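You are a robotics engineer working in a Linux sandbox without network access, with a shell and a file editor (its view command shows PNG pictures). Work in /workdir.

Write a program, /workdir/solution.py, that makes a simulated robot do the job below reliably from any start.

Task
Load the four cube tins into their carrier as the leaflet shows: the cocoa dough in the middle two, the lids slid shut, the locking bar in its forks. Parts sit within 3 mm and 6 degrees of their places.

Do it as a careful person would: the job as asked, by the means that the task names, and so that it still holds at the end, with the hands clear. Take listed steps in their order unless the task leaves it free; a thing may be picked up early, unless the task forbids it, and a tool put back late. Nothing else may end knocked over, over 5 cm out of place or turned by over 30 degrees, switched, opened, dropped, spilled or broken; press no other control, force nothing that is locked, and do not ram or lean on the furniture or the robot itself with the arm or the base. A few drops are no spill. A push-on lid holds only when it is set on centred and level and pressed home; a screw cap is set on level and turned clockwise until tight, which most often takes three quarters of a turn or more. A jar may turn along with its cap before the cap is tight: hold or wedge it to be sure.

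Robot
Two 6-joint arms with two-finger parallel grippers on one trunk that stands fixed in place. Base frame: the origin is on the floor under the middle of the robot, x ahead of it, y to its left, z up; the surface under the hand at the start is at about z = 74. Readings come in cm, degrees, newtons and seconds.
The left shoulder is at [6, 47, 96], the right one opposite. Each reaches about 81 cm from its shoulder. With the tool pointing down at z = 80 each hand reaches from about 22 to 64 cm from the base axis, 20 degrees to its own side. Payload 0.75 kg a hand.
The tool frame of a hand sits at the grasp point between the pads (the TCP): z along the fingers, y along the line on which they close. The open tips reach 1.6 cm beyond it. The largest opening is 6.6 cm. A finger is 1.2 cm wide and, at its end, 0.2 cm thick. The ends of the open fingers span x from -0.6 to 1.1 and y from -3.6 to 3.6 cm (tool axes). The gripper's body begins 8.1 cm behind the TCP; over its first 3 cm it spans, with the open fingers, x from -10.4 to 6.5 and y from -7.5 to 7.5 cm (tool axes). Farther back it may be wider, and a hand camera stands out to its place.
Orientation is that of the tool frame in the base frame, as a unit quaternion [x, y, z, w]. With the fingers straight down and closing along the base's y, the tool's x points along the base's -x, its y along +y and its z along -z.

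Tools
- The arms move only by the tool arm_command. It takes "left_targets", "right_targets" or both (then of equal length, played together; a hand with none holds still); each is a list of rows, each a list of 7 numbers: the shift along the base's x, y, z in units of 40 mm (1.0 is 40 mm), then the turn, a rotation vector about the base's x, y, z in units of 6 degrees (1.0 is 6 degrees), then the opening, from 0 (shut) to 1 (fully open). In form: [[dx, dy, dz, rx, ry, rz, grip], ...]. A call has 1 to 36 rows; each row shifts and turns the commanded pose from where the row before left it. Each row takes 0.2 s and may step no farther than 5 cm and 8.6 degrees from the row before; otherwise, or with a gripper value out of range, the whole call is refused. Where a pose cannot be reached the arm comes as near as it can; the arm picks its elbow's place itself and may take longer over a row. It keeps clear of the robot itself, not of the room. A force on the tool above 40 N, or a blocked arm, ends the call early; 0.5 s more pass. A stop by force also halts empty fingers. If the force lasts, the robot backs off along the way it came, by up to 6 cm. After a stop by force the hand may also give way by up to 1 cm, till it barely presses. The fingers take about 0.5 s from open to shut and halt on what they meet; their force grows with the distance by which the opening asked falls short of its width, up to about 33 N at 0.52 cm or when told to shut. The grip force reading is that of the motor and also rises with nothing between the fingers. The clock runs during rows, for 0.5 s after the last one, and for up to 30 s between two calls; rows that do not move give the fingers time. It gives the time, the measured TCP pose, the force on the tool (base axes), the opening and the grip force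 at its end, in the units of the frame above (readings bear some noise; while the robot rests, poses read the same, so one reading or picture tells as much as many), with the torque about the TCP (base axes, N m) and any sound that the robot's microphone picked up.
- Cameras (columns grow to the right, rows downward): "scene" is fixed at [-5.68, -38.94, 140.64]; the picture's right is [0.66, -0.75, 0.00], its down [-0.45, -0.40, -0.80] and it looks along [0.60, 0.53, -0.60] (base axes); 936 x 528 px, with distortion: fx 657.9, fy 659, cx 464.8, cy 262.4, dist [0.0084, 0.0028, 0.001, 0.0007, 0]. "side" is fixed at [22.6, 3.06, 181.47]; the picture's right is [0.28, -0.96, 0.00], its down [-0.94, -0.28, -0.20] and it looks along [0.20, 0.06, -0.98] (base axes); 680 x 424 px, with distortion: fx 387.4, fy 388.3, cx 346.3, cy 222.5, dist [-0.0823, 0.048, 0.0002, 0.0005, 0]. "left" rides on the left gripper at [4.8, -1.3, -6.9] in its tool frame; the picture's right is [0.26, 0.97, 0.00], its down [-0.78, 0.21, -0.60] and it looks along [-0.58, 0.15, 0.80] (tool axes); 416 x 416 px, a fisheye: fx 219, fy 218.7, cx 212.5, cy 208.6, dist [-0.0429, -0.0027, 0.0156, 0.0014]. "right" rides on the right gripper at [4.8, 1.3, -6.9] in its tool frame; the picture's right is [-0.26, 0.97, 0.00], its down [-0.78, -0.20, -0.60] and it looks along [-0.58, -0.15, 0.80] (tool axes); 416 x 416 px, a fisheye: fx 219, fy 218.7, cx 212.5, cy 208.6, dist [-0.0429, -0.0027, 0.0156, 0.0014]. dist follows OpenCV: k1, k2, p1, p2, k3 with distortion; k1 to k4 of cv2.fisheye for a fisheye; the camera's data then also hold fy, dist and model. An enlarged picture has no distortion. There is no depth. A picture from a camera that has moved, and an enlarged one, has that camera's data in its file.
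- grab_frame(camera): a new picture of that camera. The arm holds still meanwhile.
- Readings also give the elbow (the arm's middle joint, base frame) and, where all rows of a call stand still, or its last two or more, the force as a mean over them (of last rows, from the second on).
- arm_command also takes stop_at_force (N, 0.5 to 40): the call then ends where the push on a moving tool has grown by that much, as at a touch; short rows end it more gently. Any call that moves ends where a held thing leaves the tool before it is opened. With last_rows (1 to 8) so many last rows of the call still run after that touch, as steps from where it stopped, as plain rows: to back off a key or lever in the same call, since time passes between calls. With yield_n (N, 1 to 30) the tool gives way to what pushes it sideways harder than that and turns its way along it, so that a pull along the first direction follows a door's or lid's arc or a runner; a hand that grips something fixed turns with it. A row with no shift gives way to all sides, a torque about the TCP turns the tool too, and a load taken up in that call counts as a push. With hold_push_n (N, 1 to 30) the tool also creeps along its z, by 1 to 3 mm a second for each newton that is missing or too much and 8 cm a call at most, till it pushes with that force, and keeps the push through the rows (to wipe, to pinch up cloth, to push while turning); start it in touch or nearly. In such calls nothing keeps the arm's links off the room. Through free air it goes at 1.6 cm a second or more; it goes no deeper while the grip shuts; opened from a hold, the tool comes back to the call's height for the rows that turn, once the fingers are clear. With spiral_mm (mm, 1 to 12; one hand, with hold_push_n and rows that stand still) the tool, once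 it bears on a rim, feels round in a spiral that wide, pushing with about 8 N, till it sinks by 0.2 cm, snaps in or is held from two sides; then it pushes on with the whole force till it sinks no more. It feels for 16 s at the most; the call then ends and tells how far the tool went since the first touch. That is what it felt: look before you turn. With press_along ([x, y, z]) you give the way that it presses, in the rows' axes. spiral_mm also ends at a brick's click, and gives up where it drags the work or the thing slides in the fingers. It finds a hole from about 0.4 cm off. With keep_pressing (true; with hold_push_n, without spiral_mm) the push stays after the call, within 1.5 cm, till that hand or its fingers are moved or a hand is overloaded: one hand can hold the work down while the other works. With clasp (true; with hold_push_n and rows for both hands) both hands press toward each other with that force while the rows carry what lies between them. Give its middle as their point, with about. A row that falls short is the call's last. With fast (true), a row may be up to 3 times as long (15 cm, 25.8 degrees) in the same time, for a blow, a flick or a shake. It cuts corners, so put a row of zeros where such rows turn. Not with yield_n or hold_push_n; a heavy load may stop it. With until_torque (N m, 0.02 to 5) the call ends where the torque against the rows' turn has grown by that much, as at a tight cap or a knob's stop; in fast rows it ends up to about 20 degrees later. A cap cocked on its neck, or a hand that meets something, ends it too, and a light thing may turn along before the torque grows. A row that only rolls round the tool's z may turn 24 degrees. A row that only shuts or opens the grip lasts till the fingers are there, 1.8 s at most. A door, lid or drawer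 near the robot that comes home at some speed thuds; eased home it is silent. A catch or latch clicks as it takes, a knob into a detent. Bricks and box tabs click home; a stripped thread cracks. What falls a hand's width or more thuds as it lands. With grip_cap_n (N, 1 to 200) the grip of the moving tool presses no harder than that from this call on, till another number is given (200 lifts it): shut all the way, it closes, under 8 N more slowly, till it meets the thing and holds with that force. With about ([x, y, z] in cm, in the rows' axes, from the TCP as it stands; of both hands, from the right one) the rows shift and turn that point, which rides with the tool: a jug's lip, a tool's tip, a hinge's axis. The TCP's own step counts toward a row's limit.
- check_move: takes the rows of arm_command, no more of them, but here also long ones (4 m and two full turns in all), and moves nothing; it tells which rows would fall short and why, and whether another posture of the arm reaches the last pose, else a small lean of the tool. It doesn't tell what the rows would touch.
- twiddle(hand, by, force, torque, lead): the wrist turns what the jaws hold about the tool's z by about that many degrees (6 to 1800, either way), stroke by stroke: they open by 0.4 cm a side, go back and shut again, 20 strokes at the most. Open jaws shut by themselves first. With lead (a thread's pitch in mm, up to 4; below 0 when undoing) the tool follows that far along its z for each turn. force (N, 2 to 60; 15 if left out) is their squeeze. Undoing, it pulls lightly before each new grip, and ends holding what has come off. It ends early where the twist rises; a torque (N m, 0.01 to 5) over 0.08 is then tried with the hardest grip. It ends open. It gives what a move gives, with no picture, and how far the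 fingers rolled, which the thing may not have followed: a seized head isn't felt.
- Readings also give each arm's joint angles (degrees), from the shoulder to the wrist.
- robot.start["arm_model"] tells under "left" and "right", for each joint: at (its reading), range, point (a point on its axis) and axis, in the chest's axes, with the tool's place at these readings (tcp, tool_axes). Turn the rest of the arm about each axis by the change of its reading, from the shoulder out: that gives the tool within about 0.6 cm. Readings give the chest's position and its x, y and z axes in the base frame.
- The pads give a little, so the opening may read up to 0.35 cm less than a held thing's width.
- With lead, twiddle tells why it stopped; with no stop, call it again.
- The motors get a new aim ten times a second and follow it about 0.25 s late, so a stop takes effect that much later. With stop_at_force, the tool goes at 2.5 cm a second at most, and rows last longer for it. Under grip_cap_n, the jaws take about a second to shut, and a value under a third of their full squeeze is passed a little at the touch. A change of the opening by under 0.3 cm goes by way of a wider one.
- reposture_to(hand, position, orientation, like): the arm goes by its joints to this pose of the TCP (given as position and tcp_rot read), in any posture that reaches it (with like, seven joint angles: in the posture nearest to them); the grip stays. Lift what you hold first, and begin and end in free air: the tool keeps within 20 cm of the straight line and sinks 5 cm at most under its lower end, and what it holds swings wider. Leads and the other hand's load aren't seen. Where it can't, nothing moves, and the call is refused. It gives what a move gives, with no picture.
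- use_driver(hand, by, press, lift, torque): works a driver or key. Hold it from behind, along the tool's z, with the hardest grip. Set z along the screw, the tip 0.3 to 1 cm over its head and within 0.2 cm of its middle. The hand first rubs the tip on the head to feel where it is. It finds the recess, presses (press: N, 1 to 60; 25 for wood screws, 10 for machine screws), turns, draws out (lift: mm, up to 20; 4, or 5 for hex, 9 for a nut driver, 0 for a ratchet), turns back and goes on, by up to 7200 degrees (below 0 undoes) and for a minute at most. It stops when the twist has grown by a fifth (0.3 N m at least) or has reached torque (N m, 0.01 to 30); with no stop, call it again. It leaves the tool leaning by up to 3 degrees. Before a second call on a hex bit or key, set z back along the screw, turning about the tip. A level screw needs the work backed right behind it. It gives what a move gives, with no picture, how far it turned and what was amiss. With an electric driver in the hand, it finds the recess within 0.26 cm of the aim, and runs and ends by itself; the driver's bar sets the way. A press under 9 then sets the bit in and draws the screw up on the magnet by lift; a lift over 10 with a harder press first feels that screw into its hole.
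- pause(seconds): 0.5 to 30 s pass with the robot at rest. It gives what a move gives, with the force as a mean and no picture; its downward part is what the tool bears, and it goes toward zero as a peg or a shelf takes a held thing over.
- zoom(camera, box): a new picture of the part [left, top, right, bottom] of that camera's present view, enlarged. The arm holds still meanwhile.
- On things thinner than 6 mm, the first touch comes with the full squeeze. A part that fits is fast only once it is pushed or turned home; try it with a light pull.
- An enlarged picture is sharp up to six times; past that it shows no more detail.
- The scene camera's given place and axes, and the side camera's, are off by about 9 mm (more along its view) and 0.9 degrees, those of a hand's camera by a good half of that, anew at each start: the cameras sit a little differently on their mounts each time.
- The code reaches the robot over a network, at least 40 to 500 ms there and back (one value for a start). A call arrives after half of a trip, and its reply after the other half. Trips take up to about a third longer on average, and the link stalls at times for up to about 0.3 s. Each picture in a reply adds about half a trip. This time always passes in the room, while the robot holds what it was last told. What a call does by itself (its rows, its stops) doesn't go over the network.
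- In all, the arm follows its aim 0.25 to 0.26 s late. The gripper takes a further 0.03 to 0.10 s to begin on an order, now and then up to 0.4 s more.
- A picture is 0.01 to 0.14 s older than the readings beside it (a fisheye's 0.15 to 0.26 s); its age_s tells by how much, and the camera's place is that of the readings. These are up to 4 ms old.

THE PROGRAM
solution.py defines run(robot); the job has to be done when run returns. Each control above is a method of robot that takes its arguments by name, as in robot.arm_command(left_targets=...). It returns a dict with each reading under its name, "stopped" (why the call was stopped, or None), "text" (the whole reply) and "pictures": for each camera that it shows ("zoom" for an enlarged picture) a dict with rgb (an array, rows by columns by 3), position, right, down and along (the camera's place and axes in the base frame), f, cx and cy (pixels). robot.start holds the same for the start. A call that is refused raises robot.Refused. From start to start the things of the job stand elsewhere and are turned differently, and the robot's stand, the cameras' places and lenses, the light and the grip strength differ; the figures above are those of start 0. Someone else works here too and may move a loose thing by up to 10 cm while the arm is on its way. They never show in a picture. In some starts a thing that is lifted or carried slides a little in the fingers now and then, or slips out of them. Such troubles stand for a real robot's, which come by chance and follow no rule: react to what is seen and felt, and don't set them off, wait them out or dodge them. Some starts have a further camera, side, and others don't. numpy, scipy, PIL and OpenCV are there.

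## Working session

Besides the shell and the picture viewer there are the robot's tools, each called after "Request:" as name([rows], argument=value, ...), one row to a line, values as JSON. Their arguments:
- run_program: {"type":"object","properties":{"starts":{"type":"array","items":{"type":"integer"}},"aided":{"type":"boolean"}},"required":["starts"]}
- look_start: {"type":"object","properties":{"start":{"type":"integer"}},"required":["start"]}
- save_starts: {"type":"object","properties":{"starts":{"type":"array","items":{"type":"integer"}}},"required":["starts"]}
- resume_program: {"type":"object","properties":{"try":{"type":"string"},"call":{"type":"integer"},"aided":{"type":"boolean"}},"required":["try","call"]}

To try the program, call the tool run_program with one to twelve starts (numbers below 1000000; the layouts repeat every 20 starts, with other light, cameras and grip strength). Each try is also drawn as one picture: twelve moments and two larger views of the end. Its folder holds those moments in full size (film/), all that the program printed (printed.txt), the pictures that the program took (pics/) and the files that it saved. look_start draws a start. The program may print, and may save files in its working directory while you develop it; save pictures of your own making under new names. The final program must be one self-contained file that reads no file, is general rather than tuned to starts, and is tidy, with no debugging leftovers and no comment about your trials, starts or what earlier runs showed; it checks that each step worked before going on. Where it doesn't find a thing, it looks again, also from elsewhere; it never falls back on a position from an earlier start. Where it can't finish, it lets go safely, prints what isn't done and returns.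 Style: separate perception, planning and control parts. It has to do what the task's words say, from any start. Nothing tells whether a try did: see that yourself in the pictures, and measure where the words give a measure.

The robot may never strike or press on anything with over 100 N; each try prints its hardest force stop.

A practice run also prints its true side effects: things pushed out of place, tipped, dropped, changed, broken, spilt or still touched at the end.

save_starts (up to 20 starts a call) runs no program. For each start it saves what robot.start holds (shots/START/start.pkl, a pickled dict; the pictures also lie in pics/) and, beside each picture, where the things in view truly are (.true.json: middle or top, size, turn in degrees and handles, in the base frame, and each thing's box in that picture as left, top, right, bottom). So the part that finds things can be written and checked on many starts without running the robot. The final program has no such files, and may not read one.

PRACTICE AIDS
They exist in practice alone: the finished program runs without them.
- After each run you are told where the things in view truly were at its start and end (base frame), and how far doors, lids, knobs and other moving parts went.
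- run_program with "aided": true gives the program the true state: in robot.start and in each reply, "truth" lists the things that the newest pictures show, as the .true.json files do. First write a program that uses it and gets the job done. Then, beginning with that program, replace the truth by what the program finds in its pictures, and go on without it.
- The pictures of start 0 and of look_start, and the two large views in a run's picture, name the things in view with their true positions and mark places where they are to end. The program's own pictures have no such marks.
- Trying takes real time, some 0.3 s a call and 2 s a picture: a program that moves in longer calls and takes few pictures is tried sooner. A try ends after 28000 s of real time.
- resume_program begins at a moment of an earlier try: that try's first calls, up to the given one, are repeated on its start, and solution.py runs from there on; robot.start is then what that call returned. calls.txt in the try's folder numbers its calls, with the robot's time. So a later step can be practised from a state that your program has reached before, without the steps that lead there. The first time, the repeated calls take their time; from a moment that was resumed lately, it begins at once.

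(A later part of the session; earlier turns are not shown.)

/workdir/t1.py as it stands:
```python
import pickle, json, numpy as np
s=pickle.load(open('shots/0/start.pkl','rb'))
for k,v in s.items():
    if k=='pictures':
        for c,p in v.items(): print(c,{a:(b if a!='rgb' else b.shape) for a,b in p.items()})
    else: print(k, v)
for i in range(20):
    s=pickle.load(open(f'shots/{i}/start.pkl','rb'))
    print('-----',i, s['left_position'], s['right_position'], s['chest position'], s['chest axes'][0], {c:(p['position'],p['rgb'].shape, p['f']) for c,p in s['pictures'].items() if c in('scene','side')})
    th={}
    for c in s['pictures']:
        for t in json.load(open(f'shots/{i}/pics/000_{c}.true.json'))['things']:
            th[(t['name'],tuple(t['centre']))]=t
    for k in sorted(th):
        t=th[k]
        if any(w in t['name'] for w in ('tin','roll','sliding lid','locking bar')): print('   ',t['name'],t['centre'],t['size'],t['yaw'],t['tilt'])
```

```bash
cd /workdir; cat runs/003*/printed.txt; ls runs/003*/pics
```

```text
/workdir/runs/003_start0 ['.link', 'solution.py', 'printed.txt', 'pics'] True 2
left [45 42 90] err [-0.57  0.16  0.09] [0.69 0.46 0.  ] [-9.5, 1.2, -0.5] [7.5, 12.6, 0.0, 105.0, -0.7, 63.0, 7.8] None [] 3.0 1.27
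time_s: 3.0
left_position: [44.43, 42.16, 90.09]
left_tcp_rot: [0.0, 1.0, 0.006, -0.004]
left_force: [-9.5, 1.2, -0.5]
left_torque: [-0.02, 0.25, 0.02]
left_width: 6.62
left_finger_force: 0.1
left_joint angles: [7.5, 12.6, 0.0, 105.0, -0.7, 63.0, 7.8]
left_elbow: [18.19, 45.46, 124.04]
right_position: [41.22, -22.99, 98.8]
right_tcp_rot: [-0.002, 1.0, -0.005, -0.008]
right_force: [-1.1, 0.0, 0.5]
right_torque: [-0.08, -0.02, -0.01]
right_width: 6.6
right_finger_force: 0.1
right_joint angles: [34.3, 14.7, 0.0, 84.4, 0.0, 82.0, 34.0]
right_elbow: [16.85, -39.69, 123.42]
left joints allow a turn about the tool's z of: [180.0, -160.0]
chest position: [0.0, -0.0, 96.0]
chest axes: [[1.0, 0.0, 0.0], [0.0, 1.0, 0.0], [0.0, 0.0, 1.0]]
left [43.7 40.1 86. ] err [0.12 0.17 0.54] [ 0.19 -0.74  0.46] [1.5, 0.4, 4.6] [10.3, 14.9, 0.0, 109.6, -0.4, 54.9, -13.2] None [] 4.4 0.58
taken 0.69
a1 {'position': array([38.83, 40.98, 93.35]), 'right': array([0.1536, 0.9881, 0.0067]), 'down': array([ 0.7851, -0.1262,  0.6064]), 'along': array([ 0.6   , -0.0879, -0.7952]), 'f': 337.1, 'cx': 218.5, 'cy': 209.2, 'age_s': 0.223, 'rgb': (416, 416, 3)} 1.54 times; it has an f, cx and cy of its own 0.62
a2 {'position': array([38.82, 40.98, 93.35]), 'right': array([0.1536, 0.9881, 0.0067]), 'down': array([ 0.7852, -0.1262,  0.6062]), 'along': array([ 0.5998, -0.0878, -0.7953]), 'f': 97.0, 'cx': 207.8, 'cy': 207.8, 'age_s': 0.225, 'rgb': (416, 416, 3)} 0.44 times; it has an f, cx and cy of its own 0.52
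a3 {'position': array([38.82, 40.98, 93.34]), 'right': array([0.1536, 0.9881, 0.0067]), 'down': array([ 0.7853, -0.1262,  0.6061]), 'along': array([ 0.5997, -0.0878, -0.7954]), 'f': 879.9, 'cx': -194.8, 'cy': 298.4, 'age_s': 0.241, 'rgb': (416, 416, 3)} 4.02 times; it has an f, cx and cy of its own 0.71
left [54 17 88] err [-0.45  0.37 -0.28] [0.97 0.27 0.35] [-8.0, 6.6, 1.4] [40.7, 30.5, 0.0, 91.1, -46.4, 36.3, 73.6] None [] 7.9 1.11
taken 0.67
left [54 17 88] err [-0.36  0.36 -0.27] [1.08 0.23 0.39] [-8.6, 7.7, 1.0] [40.7, 30.7, 0.0, 90.9, -46.6, 36.4, 73.8] None [] 9.0 0.47
left [54 17 88] err [-0.34  0.35 -0.26] [1.08 0.23 0.39] [-8.1, 7.2, 2.0] [40.7, 30.7, 0.0, 90.9, -46.6, 36.4, 73.8] None [] 9.8 0.34
left [54 17 88] err [-0.33  0.34 -0.25] [1.08 0.23 0.39] [-7.0, 6.9, 1.5] [40.7, 30.7, 0.0, 90.8, -46.6, 36.4, 73.8] None [] 10.6 0.33
left [54.  17.1 88. ] err [-0.32  0.24 -0.25] [1.08 0.23 0.39] [-6.7, 6.9, 1.8] [40.7, 30.7, 0.0, 90.8, -46.6, 36.4, 73.8] None [] 11.4 0.72
left [54.  17.2 88. ] err [-0.29  0.18 -0.24] [1.08 0.12 0.39] [-5.3, 3.8, 2.5] [40.7, 30.7, 0.0, 90.8, -46.7, 36.4, 73.8] None [] 12.2 0.33
left [54.  17.3 88. ] err [-0.27  0.09 -0.23] [1.08 0.12 0.39] [0.8, -1.5, 2.6] [40.7, 30.7, 0.0, 90.8, -46.8, 36.4, 73.8] None [] 13.1 0.33
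left [54.  17.4 88. ] err [-0.2   0.1  -0.24] [1.04 0.01 0.5 ] [3.2, -4.1, 1.5] [40.5, 30.7, 0.0, 90.8, -46.8, 36.3, 73.8] None [] 13.9 0.34
left [54.  17.5 88. ] err [-0.17 -0.02 -0.23] [ 0.93 -0.13  0.46] [3.1, -3.8, 2.7] [40.5, 30.7, 0.0, 90.8, -47.0, 36.2, 74.0] None [] 14.7 0.33
left [54.  17.6 88. ] err [-0.18  0.04 -0.38] [1.04 0.01 0.5 ] [5.2, -5.3, 1.4] [40.4, 30.7, 0.0, 91.1, -47.1, 36.0, 74.0] None [] 15.5 0.33
left [54.  17.7 88. ] err [-0.25  0.02 -0.5 ] [1.18 0.23 0.43] [5.9, -5.8, 0.2] [40.3, 30.7, 0.0, 91.3, -47.1, 35.9, 74.0] None [] 16.3 0.38
left [54.  17.6 88. ] err [-0.26  0.13 -0.51] [1.18 0.23 0.43] [2.2, -1.0, 1.1] [40.3, 30.7, 0.0, 91.3, -47.1, 35.9, 74.0] None [] 17.1 0.73
left [54.  17.5 88. ] err [-0.25  0.23 -0.51] [1.18 0.23 0.43] [-0.8, 1.4, -0.2] [40.3, 30.7, 0.0, 91.3, -47.1, 35.9, 74.0] None [] 18.0 0.33
left [54.  17.4 88. ] err [-0.25  0.34 -0.51] [1.18 0.23 0.43] [-4.1, 4.6, -0.3] [40.3, 30.7, 0.0, 91.3, -47.1, 36.0, 74.0] None [] 18.8 0.37
left [54.  17.3 88. ] err [-0.24  0.43 -0.5 ] [1.25 0.23 0.58] [-4.3, 4.4, -0.3] [40.3, 30.7, 0.0, 91.3, -47.1, 36.0, 74.0] None [] 19.6 0.39
left [54.  17.2 88. ] err [-0.29  0.48 -0.49] [1.29 0.23 0.47] [-6.9, 6.9, -0.1] [40.4, 30.7, 0.0, 91.3, -47.1, 36.1, 74.1] None [] 20.4 0.39
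left [54.  17.1 88. ] err [-0.26  0.45 -0.37] [1.15 0.12 0.54] [-8.8, 8.6, 1.0] [40.5, 30.7, 0.0, 91.0, -47.0, 36.3, 74.1] None [] 21.2 0.32
left [54. 17. 88.] err [-0.29  0.5  -0.36] [1.15 0.12 0.54] [-8.1, 8.1, -0.2] [40.6, 30.8, 0.0, 90.9, -47.0, 36.4, 74.1] None [] 22.1 0.33
left [54.  16.9 88. ] err [-0.25  0.47 -0.25] [1.11 0.01 0.65] [-9.3, 8.0, 1.2] [40.7, 30.8, 0.0, 90.6, -46.8, 36.5, 74.1] None [] 22.9 0.77
left [54.  16.8 88. ] err [-0.2   0.44 -0.28] [1.   0.01 0.61] [-9.1, 8.4, 1.4] [40.8, 31.0, 0.0, 90.3, -46.7, 36.7, 74.0] None [] 23.7 0.36
left [54.  16.8 88.1] err [-0.22  0.39 -0.37] [1.   0.01 0.61] [-7.5, 7.2, 1.3] [40.8, 31.0, 0.0, 90.3, -46.7, 36.7, 74.0] None [] 24.5 0.36
left [54.  16.8 88.2] err [-0.22  0.38 -0.46] [1.04 0.12 0.5 ] [-6.6, 6.4, 0.1] [40.8, 31.1, 0.0, 90.2, -46.7, 36.7, 73.9] None [] 25.3 0.36
left [54.  16.8 88.3] err [-0.26  0.4  -0.59] [1.15 0.12 0.54] [-6.0, 6.1, 0.0] [40.8, 31.1, 0.0, 90.2, -46.4, 36.9, 73.6] None [] 26.1 0.35
left [54.  16.8 88.4] err [-0.27  0.41 -0.69] [1.25 0.23 0.58] [-3.5, 3.8, -1.3] [40.8, 31.1, 0.0, 90.2, -46.3, 36.9, 73.5] None [] 27.0 0.42
left [54.  16.8 88.5] err [-0.28  0.43 -0.81] [1.29 0.23 0.47] [-3.2, 4.2, -1.8] [40.8, 31.1, 0.0, 90.2, -46.2, 37.0, 73.4] None [] 27.8 0.42
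left [54.  16.8 88.6] err [-0.3   0.45 -0.9 ] [1.47 0.48 0.66] [-5.0, 5.2, -2.9] [40.8, 31.1, 0.0, 90.1, -46.0, 37.2, 73.1] None [] 28.6 0.7
left [54.  16.8 88.7] err [-0.31  0.46 -0.99] [1.4  0.48 0.51] [-4.6, 4.7, -1.6] [40.9, 31.1, 0.0, 90.0, -45.9, 37.3, 73.0] None [] 29.4 0.34
left [54.  16.8 88.6] err [-0.3   0.45 -0.87] [1.4  0.48 0.51] [-2.8, 3.9, -1.5] [40.9, 31.1, 0.0, 90.0, -45.9, 37.3, 73.0] None [] 30.2 0.37
left [54.  16.8 88.5] err [-0.29  0.45 -0.76] [1.47 0.48 0.66] [-2.8, 3.6, -0.6] [40.9, 31.1, 0.0, 90.0, -45.9, 37.3, 73.0] None [] 31.1 0.36
left [54.  16.8 88.4] err [-0.28  0.44 -0.64] [1.47 0.38 0.66] [-4.0, 2.5, 0.7] [40.9, 31.1, 0.0, 90.0, -45.9, 37.3, 73.0] None [] 31.9 0.36
left [54.  16.8 88.3] err [-0.25  0.44 -0.52] [1.4  0.38 0.51] [-4.0, 3.4, 0.8] [40.9, 31.1, 0.0, 89.9, -46.0, 37.3, 73.1] None [] 32.7 0.35
left [54.  16.8 88.2] err [-0.22  0.41 -0.35] [1.21 0.23 0.69] [-3.6, 3.4, 1.5] [40.9, 31.1, 0.0, 89.9, -46.3, 37.3, 73.5] None [] 33.5 0.34
left [54.  16.8 88.1] err [-0.17  0.33 -0.26] [1.15 0.12 0.54] [-3.5, 2.0, 2.2] [40.9, 31.1, 0.0, 89.9, -46.3, 37.1, 73.5] None [] 34.5 0.77
left [54.  16.8 88. ] err [-0.13  0.29 -0.13] [1.   0.01 0.61] [-2.1, 0.9, 3.1] [40.9, 31.1, 0.0, 89.9, -46.5, 36.9, 73.8] None [] 35.3 0.34
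left [54.  16.8 87.9] err [-0.12  0.27 -0.09] [ 1.   -0.13  0.61] [-2.9, 2.4, 3.7] [40.9, 31.2, 0.0, 89.9, -46.7, 36.8, 74.0] None [] 36.1 0.32
left [54.  16.8 87.8] err [-0.09  0.24  0.02] [ 0.85 -0.24  0.68] [0.5, -0.7, 3.5] [40.9, 31.2, 0.0, 89.9, -46.9, 36.7, 74.2] None [] 37.0 0.33
left [54.  16.8 87.7] err [-0.09  0.24  0.06] [ 0.85 -0.24  0.68] [-1.4, 2.0, 3.6] [40.9, 31.2, 0.0, 89.9, -46.9, 36.7, 74.3] None [] 37.8 0.34
left [54.  16.8 87.6] err [-0.09  0.24  0.08] [ 0.85 -0.24  0.68] [-0.8, 0.8, 3.7] [40.9, 31.4, 0.0, 89.9, -47.1, 36.6, 74.5] None [] 38.6 0.34
left [54.  16.8 87.5] err [-0.05  0.25  0.02] [ 0.85 -0.24  0.68] [-0.5, -0.3, 3.3] [40.9, 31.5, 0.0, 90.0, -47.3, 36.4, 74.7] None [] 39.4 0.74
left [54.  16.8 87.4] err [-0.05  0.25  0.1 ] [ 0.96 -0.24  0.71] [-1.5, 0.4, 3.6] [40.9, 31.5, 0.0, 90.0, -47.3, 36.4, 74.7] None [] 40.2 0.33
left [54.  16.8 87.3] err [-0.06  0.23  0.08] [ 0.89 -0.24  0.57] [-0.8, 0.2, 3.0] [40.9, 31.7, 0.0, 90.0, -47.5, 36.3, 74.9] None [] 41.0 0.35
left [54.1 16.8 87.3] err [-0.17  0.24  0.07] [ 0.89 -0.24  0.57] [-1.2, 0.7, 3.6] [40.9, 31.7, 0.0, 90.0, -47.5, 36.3, 74.9] None [] 41.9 0.31
left [54.2 16.8 87.3] err [-0.25  0.26 -0.1 ] [ 1.   -0.13  0.61] [-5.3, 4.5, 1.9] [40.9, 31.9, 0.0, 90.0, -47.5, 36.3, 74.9] None [] 42.7 0.32
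left [54.3 16.8 87.3] err [-0.38  0.27 -0.24] [1.25 0.01 0.58] [-8.3, 5.8, 2.6] [40.9, 32.0, 0.0, 90.0, -47.5, 36.3, 74.8] None [] 43.5 0.32
left [54.4 16.8 87.3] err [-0.43  0.25 -0.32] [1.18 0.12 0.43] [-9.4, 7.5, 2.0] [40.9, 32.2, 0.0, 89.8, -47.4, 36.3, 74.7] None [] 44.3 0.32
left [54.5 16.8 87.3] err [-0.42  0.28 -0.31] [1.25 0.12 0.58] [-9.0, 8.0, 2.8] [40.7, 32.3, 0.0, 89.6, -47.3, 36.3, 74.5] None [] 45.1 0.69
left [54.6 16.8 87.3] err [-0.43  0.3  -0.3 ] [1.25 0.12 0.58] [-9.3, 7.0, 1.5] [40.6, 32.4, 0.0, 89.5, -47.1, 36.3, 74.2] None [] 45.9 0.32
left [54.7 16.8 87.3] err [-0.48  0.27 -0.31] [1.25 0.12 0.58] [-9.7, 6.9, 1.6] [40.6, 32.5, 0.0, 89.3, -47.0, 36.3, 74.1] None [] 46.8 0.33
{'stopped': None, 'text': 'left hand would fall short: row 1 (row 1: joint 2 at its end (1 is at the shoulder); short by 9.9 cm and 0.0 degrees; no clear posture reaches the last pose from here)', 'left hand would fall short': 'row 1 (row 1: joint 2 at its end (1 is at the shoulder); short by 9.9 cm and 0.0 degrees; no clear posture reaches the last pose from here)', 'pictures': {}}
left [54 17 84] err [0.12 0.24 0.25] [ 0.56 -0.39  0.81] [1.4, -2.4, 3.6] [40.5, 35.0, 0.0, 91.2, -52.7, 33.1, 81.3] None [] 47.9 0.42
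time_s: 47.9
left_position: [54.12, 17.24, 84.25]
left_tcp_rot: [-0.005, 0.938, 0.007, 0.345]
left_force: [1.4, -2.4, 3.6]
left_torque: [0.11, 0.09, 0.19]
left_width: 0.0
left_finger_force: 23.9
left_joint angles: [40.5, 35.0, 0.0, 91.2, -52.7, 33.1, 81.3]
left_elbow: [22.91, 32.74, 116.96]
right_position: [41.24, -22.96, 98.77]
right_tcp_rot: [-0.002, 1.0, -0.004, -0.008]
right_force: [0.3, 0.0, 0.0]
right_torque: [-0.01, -0.05, 0.03]
right_width: 6.6
right_finger_force: 0.1
right_joint angles: [34.3, 14.8, 0.0, 84.3, 0.1, 82.0, 34.0]
right_elbow: [17.1, -39.53, 123.56]
left joints allow a turn about the tool's z of: [250.0, -90.0]
chest position: [0.0, -0.0, 96.0]
chest axes: [[1.0, 0.0, 0.0], [0.0, 1.0, 0.0], [0.0, 0.0, 1.0]]
taken 0.55
taken 0.94
000_left.json
000_left.png
000_right.json
000_right.png
000_scene.json
000_scene.png
000_side.json
000_side.png
003_left.json
003_left.png
004_zoom.json
004_zoom.png
005_zoom.json
005_zoom.png
007_zoom.json
007_zoom.png
009_left.json
009_left.png
066_left.json
066_left.png
067_scene.json
067_scene.png
```

```bash
cd /workdir; cat > mont.py <<'E'
import sys
from PIL import Image
import numpy as np
def mont(files,out,cols=3,h=None):
    ims=[Image.open(f).convert('RGB') if isinstance(f,str) else Image.fromarray(f) for f in files]
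    if h: ims=[i.resize((int(i.width*h/i.height),h),Image.LANCZOS) for i in ims]
    rows=[ims[i:i+cols] for i in range(0,len(ims),cols)]
    W=max(sum(i.width for i in r) for r in rows); H=sum(max(i.height for i in r) for r in rows)
    o=Image.new('RGB',(W,H)); y=0
    for r in rows:
        x=0
        for i in r: o.paste(i,(x,y)); x+=i.width
        y+=max(i.height for i in r)
    o.save(out)
if __name__=='__main__':
    mont(sys.argv[4:],sys.argv[1],int(sys.argv[2]),int(sys.argv[3]))
E
cd runs/003_start0; python3 ../../mont.py /workdir/pics/m.png 3 416 a0.png a1.png a2.png a3.png b0.png b1.png
```

```text
(no output)
```

View /workdir/pics/m.png

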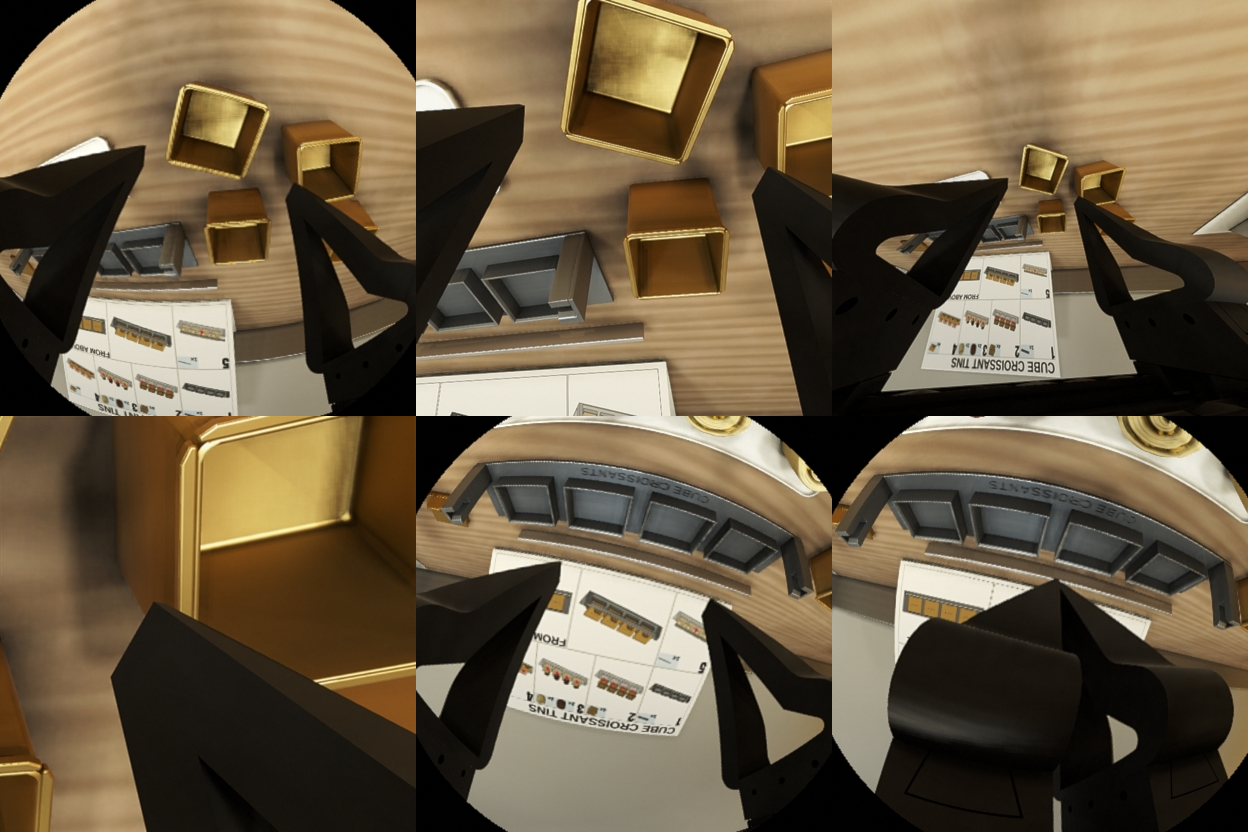

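View /workdir/runs/003_start0/b2.png

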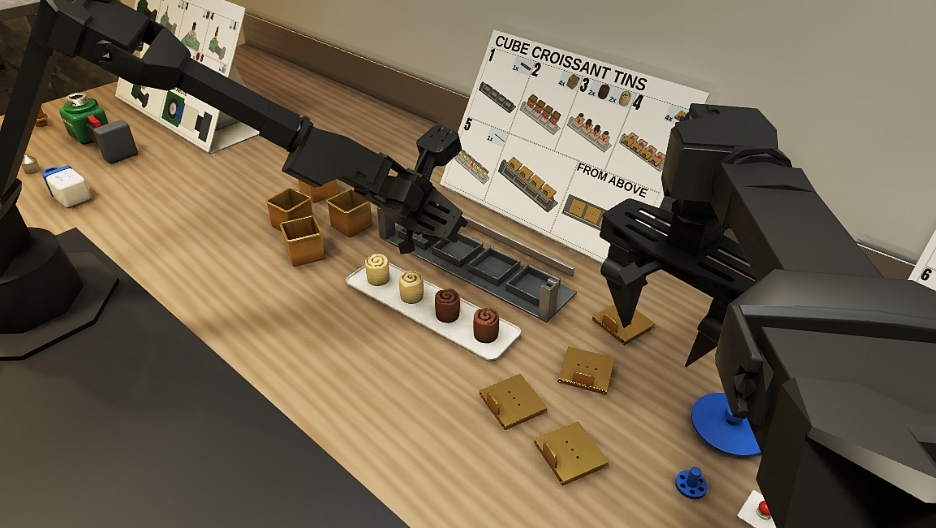

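```bash
mkdir -p /workdir/src; cd /workdir; cat > src/a_geom.py <<'E'
import itertools

import cv2
import numpy as np
from scipy import ndimage
from scipy.spatial.transform import Rotation


# ============================================================================
# Geometry: rigid poses (4 x 4, cm), cameras, arm kinematics
# ============================================================================

def rotvec(degrees):
    return Rotation.from_rotvec(np.asarray(degrees, float), degrees=True).as_matrix()


def rot_x(angle):
    return rotvec([angle, 0, 0])


def rot_y(angle):
    return rotvec([0, angle, 0])


def rot_z(angle):
    return rotvec([0, 0, angle])


def turn_of(rotation):
    """Rotation vector (degrees) of a rotation or a pose."""
    return Rotation.from_matrix(rotation[:3, :3]).as_rotvec(degrees=True)


def pose(position=(0, 0, 0), rotation=None):
    out = np.eye(4)
    out[:3, 3] = position
    if rotation is not None:
        out[:3, :3] = rotation[:3, :3]
    return out


def inverse(frame):
    return pose(-frame[:3, :3].T @ frame[:3, 3], frame[:3, :3].T)


def apply(frame, points):
    return np.asarray(points, float) @ frame[:3, :3].T + frame[:3, 3]


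def shifted(frame, shift):
    return pose(frame[:3, 3] + shift, frame)


def raised(frame, height):
    return shifted(frame, [0, 0, height])


def yaw_of(frame):
    return np.degrees(np.arctan2(frame[1, 0] - frame[0, 1], frame[0, 0] + frame[1, 1]))


def lean_of(frame):
    return np.degrees(np.arccos(np.clip(frame[2, 2], -1, 1)))


def wrap(angle, period=360.0):
    return (angle + period / 2) % period - period / 2


def apart(a, b):
    """Distance (cm) and angle (degrees) between two poses."""
    return np.linalg.norm(a[:3, 3] - b[:3, 3]), np.linalg.norm(turn_of(a[:3, :3] @ b[:3, :3].T))


def blend(a, b, share):
    turn = turn_of(b[:3, :3] @ a[:3, :3].T)
    return pose(a[:3, 3] + share * (b[:3, 3] - a[:3, 3]), rotvec(share * turn) @ a[:3, :3])


def unit(vectors):
    vectors = np.asarray(vectors, float)
    return vectors / np.maximum(np.linalg.norm(vectors, axis=-1, keepdims=True), 1e-12)


def tool_rotation(heading, tilt):
    """Fingers leaning by tilt from straight down toward heading, closing on a level line."""
    return rot_z(heading) @ rot_y(-tilt) @ np.diag([-1.0, 1.0, -1.0])


class Kinematics:
    """The six turning joints of one arm, from the robot's own arm model."""

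    def __init__(self, model, chest):
        live = [i for i, axis in enumerate(model["axis"]) if np.linalg.norm(axis) > 0.5]
        self.live = live
        self.at = np.array(model["at"], float)[live]
        self.limits = np.array(model["range"], float)[live]
        self.points = apply(chest, np.array(model["point"], float)[live])
        self.axes = unit(np.array(model["axis"], float)[live] @ chest[:3, :3].T)
        axes = Rotation.from_matrix(np.array(model["tool_axes"], float).T).as_matrix()
        self.home = chest @ pose(model["tcp"], axes)
        self.shoulder = self.points[1]
        self.span = np.linalg.norm(self.points[2] - self.points[1]) + np.linalg.norm(self.points[4] - self.points[2])
        self.hand_length = np.linalg.norm(self.home[:3, 3] - self.points[4])

    def chain(self, joints):
        """Tool pose, and each joint's point and axis."""
        turns = rotvec(self.axes * (joints - self.at)[:, None])
        frame, points, axes = np.eye(4), [], []
        for turn, point, axis in zip(turns, self.points, self.axes):
            points.append(apply(frame, point))
            axes.append(frame[:3, :3] @ axis)
            frame = frame @ pose(point - turn @ point, turn)
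        return frame @ self.home, np.array(points), np.array(axes)

    def forward(self, joints):
        return self.chain(joints)[0]

    def jacobian(self, joints):
        """Tool shift (cm) and turn (degrees) for a degree of each joint."""
        tool, points, axes = self.chain(joints)
        return tool, np.vstack([np.radians(np.cross(axes, tool[:3, 3] - points)).T, axes.T])

    def solve(self, goal, joints):
        joints = np.array(joints, float)
        for _ in range(60):
            tool, jacobian = self.jacobian(joints)
            miss = np.r_[goal[:3, 3] - tool[:3, 3], turn_of(goal[:3, :3] @ tool[:3, :3].T)]
            if np.abs(miss).max() < 1e-3:
                break
            step = np.linalg.solve(jacobian.T @ jacobian + 1e-5 * np.eye(6), jacobian.T @ miss)
            joints = np.clip(joints + step * min(1.0, 15 / np.abs(step).max()), *self.limits.T)
        return joints

    def spare_reach(self, goal):
        """How much farther (cm) the wrist could get from the shoulder."""
        wrist = goal[:3, 3] - self.hand_length * goal[:3, 2]
        return self.span - np.linalg.norm(wrist - self.shoulder)


class View:
    """One picture with its lens; frame is the camera's pose as the robot reports it."""

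    def __init__(self, picture):
        self.rgb = np.asarray(picture["rgb"])
        self.height, self.width = self.rgb.shape[:2]
        axes = np.array([picture["right"], picture["down"], picture["along"]], float).T
        self.frame = pose(picture["position"], Rotation.from_matrix(axes).as_matrix())
        self.focal = np.array([picture["f"], picture.get("fy", picture["f"])], float)
        self.centre = np.array([picture["cx"], picture["cy"]], float)
        self.dist = None if picture.get("dist") is None else np.array(picture["dist"], float)
        self.fisheye = picture.get("model") == "fisheye"

    def _bend(self, theta):
        return theta * np.polyval(np.r_[self.dist[::-1], 1.0], theta ** 2)

    def _distort(self, xy):
        k1, k2, p1, p2, k3 = self.dist
        x, y = xy[..., 0], xy[..., 1]
        r2 = np.minimum(x * x + y * y, 2.0)
        gain = 1 + r2 * (k1 + r2 * (k2 + r2 * k3))
        return np.stack([x * gain + 2 * p1 * x * y + p2 * (r2 + 2 * x * x),
                         y * gain + 2 * p2 * x * y + p1 * (r2 + 2 * y * y)], -1)

    def project(self, points):
        """Pixels of points given in the camera's frame."""
        points = np.asarray(points, float)
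        if self.fisheye:
            radius = np.maximum(np.hypot(points[..., :1], points[..., 1:2]), 1e-9)
            xy = points[..., :2] / radius * self._bend(np.minimum(np.arctan2(radius, points[..., 2:]), 1.5))
        else:
            xy = points[..., :2] / np.maximum(points[..., 2:], 0.05)
            if self.dist is not None:
                xy = self._distort(xy)
        return xy * self.focal + self.centre

    def rays(self, pixels):
        """Unit rays of pixels, in the camera's frame."""
        seen = (np.asarray(pixels, float) - self.centre) / self.focal
        if self.fisheye:
            bent = np.maximum(np.linalg.norm(seen, axis=-1, keepdims=True), 1e-9)
            grid = np.linspace(0, 1.5, 600)
            theta = np.interp(bent, self._bend(grid), grid)
            return np.concatenate([seen / bent * np.sin(theta), np.cos(theta)], -1)
        xy = seen
        if self.dist is not None:
            for _ in range(8):
                xy = xy + seen - self._distort(xy)
        return unit(np.concatenate([xy, np.ones_like(xy[..., :1])], -1))
E
cat > dev.py <<'E'
import json, pickle, glob, os, numpy as np
from PIL import Image
from mont import mont
def loadpic(f):
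    f=f.replace('.png','').replace('.json','')
    d=json.load(open(f+'.json')); d['rgb']=np.array(Image.open(f+'.png').convert('RGB')); return d
def start(i): return pickle.load(open(f'/workdir/shots/{i}/start.pkl','rb'))
def truth(i):
    th={}
    for f in glob.glob(f'/workdir/shots/{i}/pics/*.true.json'):
        for t in json.load(open(f))['things']: th[(t['name'],tuple(t['centre']))]=t
    return [th[k] for k in sorted(th)]
E
cat > exp1.py <<'E'

import pickle
def run(robot):
    s=robot.start
    chest=pose(s['chest position'],np.array(s['chest axes']).T)
    chest=pose([0,0,96])
    K=Kinematics(s['arm_model']['left'],chest)
    def rd(r): return pose(r['left_position'],Rotation.from_quat(r['left_tcp_rot']).as_matrix()), np.array(r['left_joint angles'])[K.live]
    st={'cmd':rd(s)[0]}
    log=[]
    def path(Ts,tag=''):
        rows=[]
        for T in Ts:
            a=st['cmd']; d,w=apart(a,T); n=int(max(1,np.ceil(d/3),np.ceil(w/7)))
            rows+=[list((T[:3,3]-a[:3,3])/n/4)+list(turn_of(T[:3,:3]@a[:3,:3].T)/n/6)+[1]]*n
            st['cmd']=T
        r=robot.arm_command(left_targets=rows)
        Tm,q=rd(r); qc=K.solve(T,q); qm=K.solve(Tm,q)
        log.append((tag,qc,qm,q,T,Tm,r['left_force'],r['left_torque']))
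        st['q']=qm
        return qm
    rng=np.random.default_rng(0)
    for P,th in(([52,25,88],35),([60,7,88],45)):
        T0=pose(P,tool_rotation(0,th))
        path([T0],'go'); q0=K.solve(T0,st['q'])
        for k in range(14):
            path([K.forward(q0+rng.choice([-1,1],6)*rng.uniform(0.5,2.0,6))],'rand')
        for k in list(range(0,10))+list(range(10,-10,-1))+list(range(-10,1)):
            path([K.forward(q0+0.2*k*np.array([1,1,-1,1,1,1]))],'ramp')
        for k in range(5):
            path([K.forward(q0+rng.choice([-1,1],6)*rng.uniform(0.5,2.0,6))],'rand')
            path([K.forward(q0+a*(-1)**i*np.array([.6,1,-1,.5,.5,.5])) for i,a in enumerate(np.linspace(1.5,0,12))],'dith')
    pickle.dump(log,open('log.pkl','wb'))
E
cat src/a_geom.py exp1.py > solution.py
```

```text
(no output)
```

Request:
run_program(starts=[0,1])

```text
start 0: the program ran to its end; ended at 141 s after 132 calls; force stops 0; side effects: none; picture: runs/004_start0/film.png
truly, at the start (base frame, cm): tin carrier middle [60.6, 17.5, 77.2], turned -86.0 degrees; cube tin middle [43.7, 40.1, 76.7], turned -114.0 degrees; frozen plain dough roll middle [47.2, 25.8, 76.4], turned -85.0 degrees; sliding lid middle [42.2, -5.7, 75.4], turned -110.0 degrees; cube tin middle [47.5, 48.8, 76.7], turned -84.0 degrees; frozen cocoa dough roll middle [48.5, 11.8, 76.4], turned -15.0 degrees; sliding lid middle [40.8, -15.8, 75.4], turned -113.0 degrees; cube tin middle [54.4, 40.8, 76.7], turned -92.0 degrees; frozen cocoa dough roll middle [49.1, 4.9, 76.4], turned 55.0 degrees; sliding lid middle [64.9, -8.4, 75.4], turned -103.0 degrees; cube tin middle [57.3, 54.0, 76.7], turned -98.0 degrees; frozen plain dough roll middle [47.9, 18.8, 76.4], turned 125.0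 degrees; sliding lid middle [53.2, -9.7, 75.4], turned -67.0 degrees; locking bar middle [68.6, 20.3, 74.8], turned -88.0 degrees; valve cage middle [46.5, -28.5, 75.5], turned -90.0 degrees; valve ball middle [48.5, -36.1, 75.5], turned -90.0 degrees
truly, at the end (base frame, cm): tin carrier middle [60.6, 17.5, 77.2], turned -86.0 degrees; cube tin middle [43.7, 40.1, 76.7], turned -114.0 degrees; frozen plain dough roll middle [47.2, 25.8, 76.4], turned -85.0 degrees; sliding lid middle [42.2, -5.7, 75.4], turned -110.0 degrees; cube tin middle [47.5, 48.8, 76.7], turned -84.0 degrees; frozen cocoa dough roll middle [48.5, 11.8, 76.4], turned -15.0 degrees; sliding lid middle [40.8, -15.8, 75.4], turned -113.0 degrees; cube tin middle [54.4, 40.8, 76.7], turned -92.0 degrees; frozen cocoa dough roll middle [49.1, 4.9, 76.4], turned 55.0 degrees; sliding lid middle [64.9, -8.4, 75.4], turned -103.0 degrees; cube tin middle [57.3, 54.0, 76.7], turned -98.0 degrees; frozen plain dough roll middle [47.9, 18.8, 76.4], turned 125.0 degrees; sliding lid middle [53.2, -9.7, 75.4], turned -67.0 degrees; locking bar middle [68.6, 20.3, 74.8], turned -88.0 degrees; dough tray middle [48.2, 15.3, 74.4], turned -85.0 degrees; valve cage middle [46.5, -28.5, 75.5], turned -90.0 degrees

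start 1: the program ran to its end; ended at 139 s after 132 calls; force stops 0; side effects: none; picture: runs/004_start1/film.png
truly, at the start (base frame, cm): tin carrier middle [58.7, 17.1, 77.2], turned -93.0 degrees; cube tin middle [40.3, 35.2, 76.7], turned -90.0 degrees; frozen plain dough roll middle [42.8, 25.5, 76.4], turned -90.0 degrees; sliding lid middle [42.9, -5.3, 75.4], turned -99.0 degrees; cube tin middle [34.1, 43.2, 76.7], turned -86.0 degrees; frozen cocoa dough roll middle [42.7, 11.5, 76.4], turned -20.0 degrees; sliding lid middle [33.4, -7.4, 75.4], turned -86.0 degrees; cube tin middle [59.2, 39.2, 76.7], turned -90.0 degrees; frozen cocoa dough roll middle [42.7, 4.5, 76.4], turned 50.0 degrees; sliding lid middle [54.0, -6.4, 75.4], turned -81.0 degrees; cube tin middle [47.9, 43.5, 76.7], turned -99.0 degrees; frozen plain dough roll middle [42.8, 18.5, 76.4], turned 120.0 degrees; sliding lid middle [65.7, -15.6, 75.4], turned -86.0 degrees; locking bar middle [69.1, 15.2, 74.8], turned -85.0 degrees; dough tray middle [42.8, 15.0, 74.4], turned -90.0 degrees; valve cage middle [46.5, -28.5, 75.5], turned -90.0 degrees
truly, at the end (base frame, cm): tin carrier middle [58.7, 17.1, 77.2], turned -93.0 degrees; cube tin middle [40.3, 35.2, 76.7], turned -90.0 degrees; frozen plain dough roll middle [42.8, 25.5, 76.4], turned -90.0 degrees; sliding lid middle [42.9, -5.3, 75.4], turned -99.0 degrees; cube tin middle [34.1, 43.2, 76.7], turned -86.0 degrees; frozen cocoa dough roll middle [42.7, 11.5, 76.4], turned -20.0 degrees; sliding lid middle [33.4, -7.4, 75.4], turned -86.0 degrees; cube tin middle [59.2, 39.2, 76.7], turned -90.0 degrees; frozen cocoa dough roll middle [42.7, 4.5, 76.4], turned 50.0 degrees; sliding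 lid middle [54.0, -6.4, 75.4], turned -81.0 degrees; cube tin middle [47.9, 43.5, 76.7], turned -99.0 degrees; frozen plain dough roll middle [42.8, 18.5, 76.4], turned 120.0 degrees; sliding lid middle [65.7, -15.6, 75.4], turned -86.0 degrees; locking bar middle [69.1, 15.2, 74.8], turned -85.0 degrees; dough tray middle [42.8, 15.0, 74.4], turned -90.0 degrees; leaflet middle [83.0, 12.2, 87.3], turned -87.0 degrees
```

```bash
cd /workdir; ls runs; cat > t3.py <<'E'
import pickle,sys,numpy as np
np.set_printoptions(precision=2,suppress=True,linewidth=200,floatmode='fixed',sign=' ')
L=pickle.load(open(sys.argv[1]+'/log.pkl','rb'))
p=L[0][2]
for tag,qc,qm,q,T,Tm,f,t in L[:int(sys.argv[2])]:
    print(tag,'e',qm-qc,'mv',qm-p,'rd',np.abs(q-qm).max().round(2),Tm[:3,3]-T[:3,3]); p=qm
E
python3 t3.py runs/004_start0 56
```

```text
002_start0
003_start0
004_start0
004_start1
go e [ 0.37 -0.41  1.07 -0.97  0.97  1.23] mv [ 0.00  0.00  0.00  0.00  0.00  0.00] rd 0.14 [-0.63  0.39 -0.27]
rand e [ 0.34 -0.44  0.08 -1.60  0.99  1.63] mv [ 0.50  1.69  0.88 -2.04 -1.57 -0.92] rd 0.2 [-0.03  0.14  0.39]
rand e [ 0.26  0.79  0.81 -1.37  0.63  1.22] mv [ 1.18  0.06 -2.73  2.40  3.04 -0.40] rd 0.12 [-0.49  0.44 -1.10]
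rand e [ 0.46  1.37  0.52 -1.11  1.18  1.39] mv [-2.27 -1.47 -0.17 -1.93 -2.33 -0.52] rd 0.11 [-0.57  0.31 -1.58]
rand e [ 0.45 -0.27 -0.09 -2.01  0.61  1.67] mv [ 2.21  0.95  0.15  2.11  1.80  3.24] rd 0.21 [ 0.09 -0.06  0.42]
rand e [ 0.57  1.34 -0.30 -1.90  1.53  1.70] mv [-2.45 -0.83  1.47 -0.08 -1.37  0.15] rd 0.22 [-0.20  0.17 -0.98]
rand e [ 0.39 -0.19  0.62 -1.41  1.08  2.04] mv [ 0.23  1.58 -1.74 -1.76  2.36 -0.16] rd 0.11 [-0.39  0.32 -0.14]
rand e [ 0.56  1.41 -0.30 -1.39  1.15  1.71] mv [ 2.49 -1.00  1.34 -0.23 -0.94 -1.55] rd 0.16 [-0.20  0.04 -1.02]
rand e [ 0.52 -0.27  0.02 -1.50  0.82  1.59] mv [-0.94  1.08  0.79  0.34  0.31  2.41] rd 0.08 [-0.07 -0.05  0.30]
rand e [ 0.60  1.31  0.67 -1.61  1.37  1.64] mv [-1.86 -1.77 -2.39  2.47 -2.08 -3.48] rd 0.19 [-0.67  0.34 -1.61]
rand e [ 0.44  1.29  0.24 -1.35  0.90  1.29] mv [-0.14 -0.19 -0.01  0.24  0.04  2.88] rd 0.14 [-0.37  0.17 -1.29]
rand e [ 0.43 -0.34 -0.06 -1.36  0.87  1.45] mv [ 2.91  1.94  3.21 -1.19  2.60 -3.27] rd 0.2 [-0.01 -0.01  0.39]
rand e [ 0.52 -0.20  0.73 -0.92  1.38  1.38] mv [-3.41  0.05 -2.04 -1.59 -2.61 -0.13] rd 0.12 [-0.61  0.28 -0.29]
rand e [ 0.41  1.31 -0.46 -1.28  1.46  0.97] mv [ 2.13 -1.95  0.23  2.58 -0.03  3.38] rd 0.09 [-0.11  0.17 -0.92]
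rand e [ 0.51  0.86  0.81 -1.42  0.63  1.79] mv [-1.46 -0.02 -1.20 -0.44  1.33 -1.94] rd 0.09 [-0.58  0.20 -1.20]
ramp e [ 0.38 -0.33 -0.07 -1.35  0.90  1.73] mv [ 0.89 -0.04  1.07 -1.27 -0.62  0.80] rd 0.2 [-0.02  0.04  0.37]
ramp e [ 0.48 -0.24  0.09 -1.49  1.31  1.77] mv [ 0.31  0.29 -0.04  0.07  0.61  0.24] rd 0.16 [-0.19  0.15  0.17]
ramp e [ 0.37 -0.26  0.29 -1.48  1.06  1.29] mv [ 0.08  0.18 -0.01  0.21 -0.06 -0.28] rd 0.12 [-0.20  0.23  0.10]
ramp e [ 0.32 -0.08  0.35 -1.10  1.22  1.10] mv [ 0.15  0.37 -0.13  0.57  0.36  0.00] rd 0.11 [-0.31  0.32 -0.14]
ramp e [ 0.26 -0.32  0.55 -1.25  1.01  0.99] mv [ 0.14 -0.03  0.00  0.06 -0.00  0.09] rd 0.14 [-0.31  0.36 -0.02]
ramp e [ 0.14 -0.37  0.81 -1.17  0.66  0.97] mv [ 0.07  0.14  0.05  0.27 -0.15  0.18] rd 0.14 [-0.34  0.43 -0.10]
ramp e [ 0.24 -0.24  0.74 -1.49  0.82  1.44] mv [ 0.30  0.33 -0.27 -0.12  0.36  0.67] rd 0.13 [-0.34  0.41 -0.15]
ramp e [ 0.36 -0.22  0.77 -1.66  0.74  1.73] mv [ 0.31  0.22 -0.17  0.04  0.13  0.50] rd 0.17 [-0.37  0.32 -0.17]
ramp e [ 0.29 -0.25  0.87 -2.09  0.69  1.95] mv [ 0.13  0.17 -0.10 -0.24  0.14  0.41] rd 0.21 [-0.32  0.43 -0.15]
ramp e [ 0.22 -0.34  0.93 -1.43  0.44  1.21] mv [ 0.14  0.11 -0.14  0.86 -0.05 -0.53] rd 0.3 [-0.37  0.36 -0.15]
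ramp e [ 0.38 -0.23  0.76 -1.84  0.86  1.96] mv [ 0.36  0.31 -0.37 -0.21  0.62  0.95] rd 0.45 [-0.36  0.36 -0.14]
ramp e [ 0.51 -0.06  0.59 -1.50  0.90  1.90] mv [-0.07 -0.03  0.03  0.14 -0.16 -0.26] rd 0.19 [-0.41  0.19 -0.23]
ramp e [ 0.59  0.16  0.33 -1.29  1.14  1.48] mv [-0.12  0.03 -0.06  0.01  0.05 -0.62] rd 0.11 [-0.40  0.12 -0.31]
ramp e [ 0.59  0.37  0.09 -0.86  1.38  1.16] mv [-0.20  0.01 -0.03  0.23  0.04 -0.51] rd 0.08 [-0.40  0.09 -0.42]
ramp e [ 0.50  0.57 -0.08 -1.34  1.18  1.59] mv [-0.29 -0.00  0.03 -0.67 -0.40  0.23] rd 0.08 [-0.21  0.10 -0.43]
ramp e [ 0.70  0.75 -0.07 -1.96  1.09  2.20] mv [ 0.00 -0.02  0.21 -0.82 -0.29  0.40] rd 0.38 [-0.22 -0.02 -0.53]
ramp e [ 0.55  0.90 -0.17 -1.21  1.14  1.54] mv [-0.35 -0.04  0.10  0.55 -0.15 -0.86] rd 0.17 [-0.24  0.03 -0.68]
ramp e [ 0.54  1.11 -0.27 -1.05  1.15  1.27] mv [-0.21  0.01  0.11 -0.04 -0.19 -0.47] rd 0.06 [-0.24  0.02 -0.83]
ramp e [ 0.53  1.32 -0.45 -1.19  1.34  1.43] mv [-0.20  0.01  0.01 -0.34 -0.01 -0.05] rd 0.09 [-0.17  0.05 -0.90]
ramp e [ 0.58  1.24 -0.09 -1.17  0.93  1.60] mv [-0.16 -0.27  0.56 -0.18 -0.61 -0.03] rd 0.07 [-0.31 -0.01 -1.02]
ramp e [ 0.57  1.40 -0.36 -0.87  1.21  1.10] mv [-0.21 -0.04 -0.07  0.10  0.08 -0.70] rd 0.21 [-0.26 -0.01 -1.05]
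ramp e [ 0.54  1.43 -0.41 -0.82  1.33  1.09] mv [-0.22 -0.17  0.16 -0.14 -0.08 -0.21] rd 0.07 [-0.25  0.03 -1.06]
ramp e [ 0.62  1.36 -0.13 -1.35  1.06  1.20] mv [-0.12 -0.28  0.47 -0.73 -0.46 -0.09] rd 0.11 [-0.30  0.00 -1.09]
ramp e [ 0.54  1.36 -0.35 -1.03  1.30  1.23] mv [-0.28 -0.20 -0.02  0.11  0.03 -0.18] rd 0.1 [-0.23  0.04 -1.01]
ramp e [ 0.57  1.27 -0.06 -1.49  0.93  1.37] mv [-0.18 -0.29  0.50 -0.65 -0.57 -0.06] rd 0.07 [-0.27  0.03 -1.03]
ramp e [ 0.52  1.28 -0.14 -1.31  1.05  1.48] mv [-0.24 -0.19  0.12 -0.02 -0.09 -0.09] rd 0.13 [-0.25  0.05 -1.02]
ramp e [ 0.64  1.48 -0.34 -0.98  1.35  1.45] mv [-0.08 -0.00  0.00  0.14  0.10 -0.22] rd 0.15 [-0.30 -0.02 -1.13]
ramp e [ 0.51  1.43 -0.39 -0.90  1.03  1.32] mv [-0.33 -0.24  0.15 -0.13 -0.52 -0.34] rd 0.19 [-0.18 -0.04 -1.04]
ramp e [ 0.58  1.43 -0.46 -0.89  1.21  1.41] mv [-0.13 -0.21  0.13 -0.19 -0.01 -0.11] rd 0.09 [-0.19 -0.06 -1.01]
ramp e [ 0.68  1.29 -0.10 -1.41  0.88  1.69] mv [-0.10 -0.34  0.56 -0.72 -0.54  0.08] rd 0.12 [-0.29 -0.12 -1.02]
ramp e [ 0.71  1.39 -0.28 -1.53  1.29  1.89] mv [-0.18 -0.10  0.02 -0.32  0.21  0.01] rd 0.24 [-0.25 -0.05 -1.03]
ramp e [ 0.47  1.13 -0.02 -1.86  0.94  1.93] mv [-0.04 -0.05  0.07 -0.13 -0.14  0.23] rd 0.17 [-0.19  0.12 -0.90]
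ramp e [ 0.43  0.93  0.10 -1.84  0.94  1.64] mv [ 0.16  0.00 -0.08  0.21  0.19 -0.08] rd 0.07 [-0.21  0.18 -0.80]
ramp e [ 0.43  0.74  0.32 -1.46  1.19  1.64] mv [ 0.19  0.01  0.02  0.59  0.45  0.19] rd 0.13 [-0.38  0.29 -0.82]
ramp e [ 0.35  0.53  0.47 -1.51  0.98  1.31] mv [ 0.12 -0.01 -0.06  0.15 -0.02 -0.13] rd 0.1 [-0.37  0.32 -0.70]
ramp e [ 0.47  0.33  0.62 -1.86  1.05  1.72] mv [ 0.33  0.00 -0.05 -0.16  0.27  0.61] rd 0.15 [-0.43  0.30 -0.59]
ramp e [ 0.25  0.15  0.66 -1.43  0.80  1.33] mv [-0.02  0.02 -0.16  0.64 -0.04 -0.19] rd 0.22 [-0.37  0.38 -0.47]
ramp e [ 0.38 -0.06  0.64 -1.58  1.02  1.51] mv [ 0.33 -0.01 -0.22  0.04  0.41  0.38] rd 0.11 [-0.39  0.33 -0.28]
ramp e [ 0.26 -0.21  0.71 -1.54  1.00  1.60] mv [ 0.07  0.05 -0.14  0.24  0.18  0.30] rd 0.05 [-0.36  0.43 -0.19]
ramp e [ 0.22 -0.18  0.61 -1.26  1.01  1.35] mv [ 0.17  0.23 -0.30  0.48  0.21 -0.05] rd 0.11 [-0.34  0.42 -0.18]
ramp e [ 0.33 -0.19  0.63 -1.42  1.02  1.38] mv [ 0.31  0.19 -0.18  0.04  0.20  0.22] rd 0.21 [-0.37  0.35 -0.17]
```

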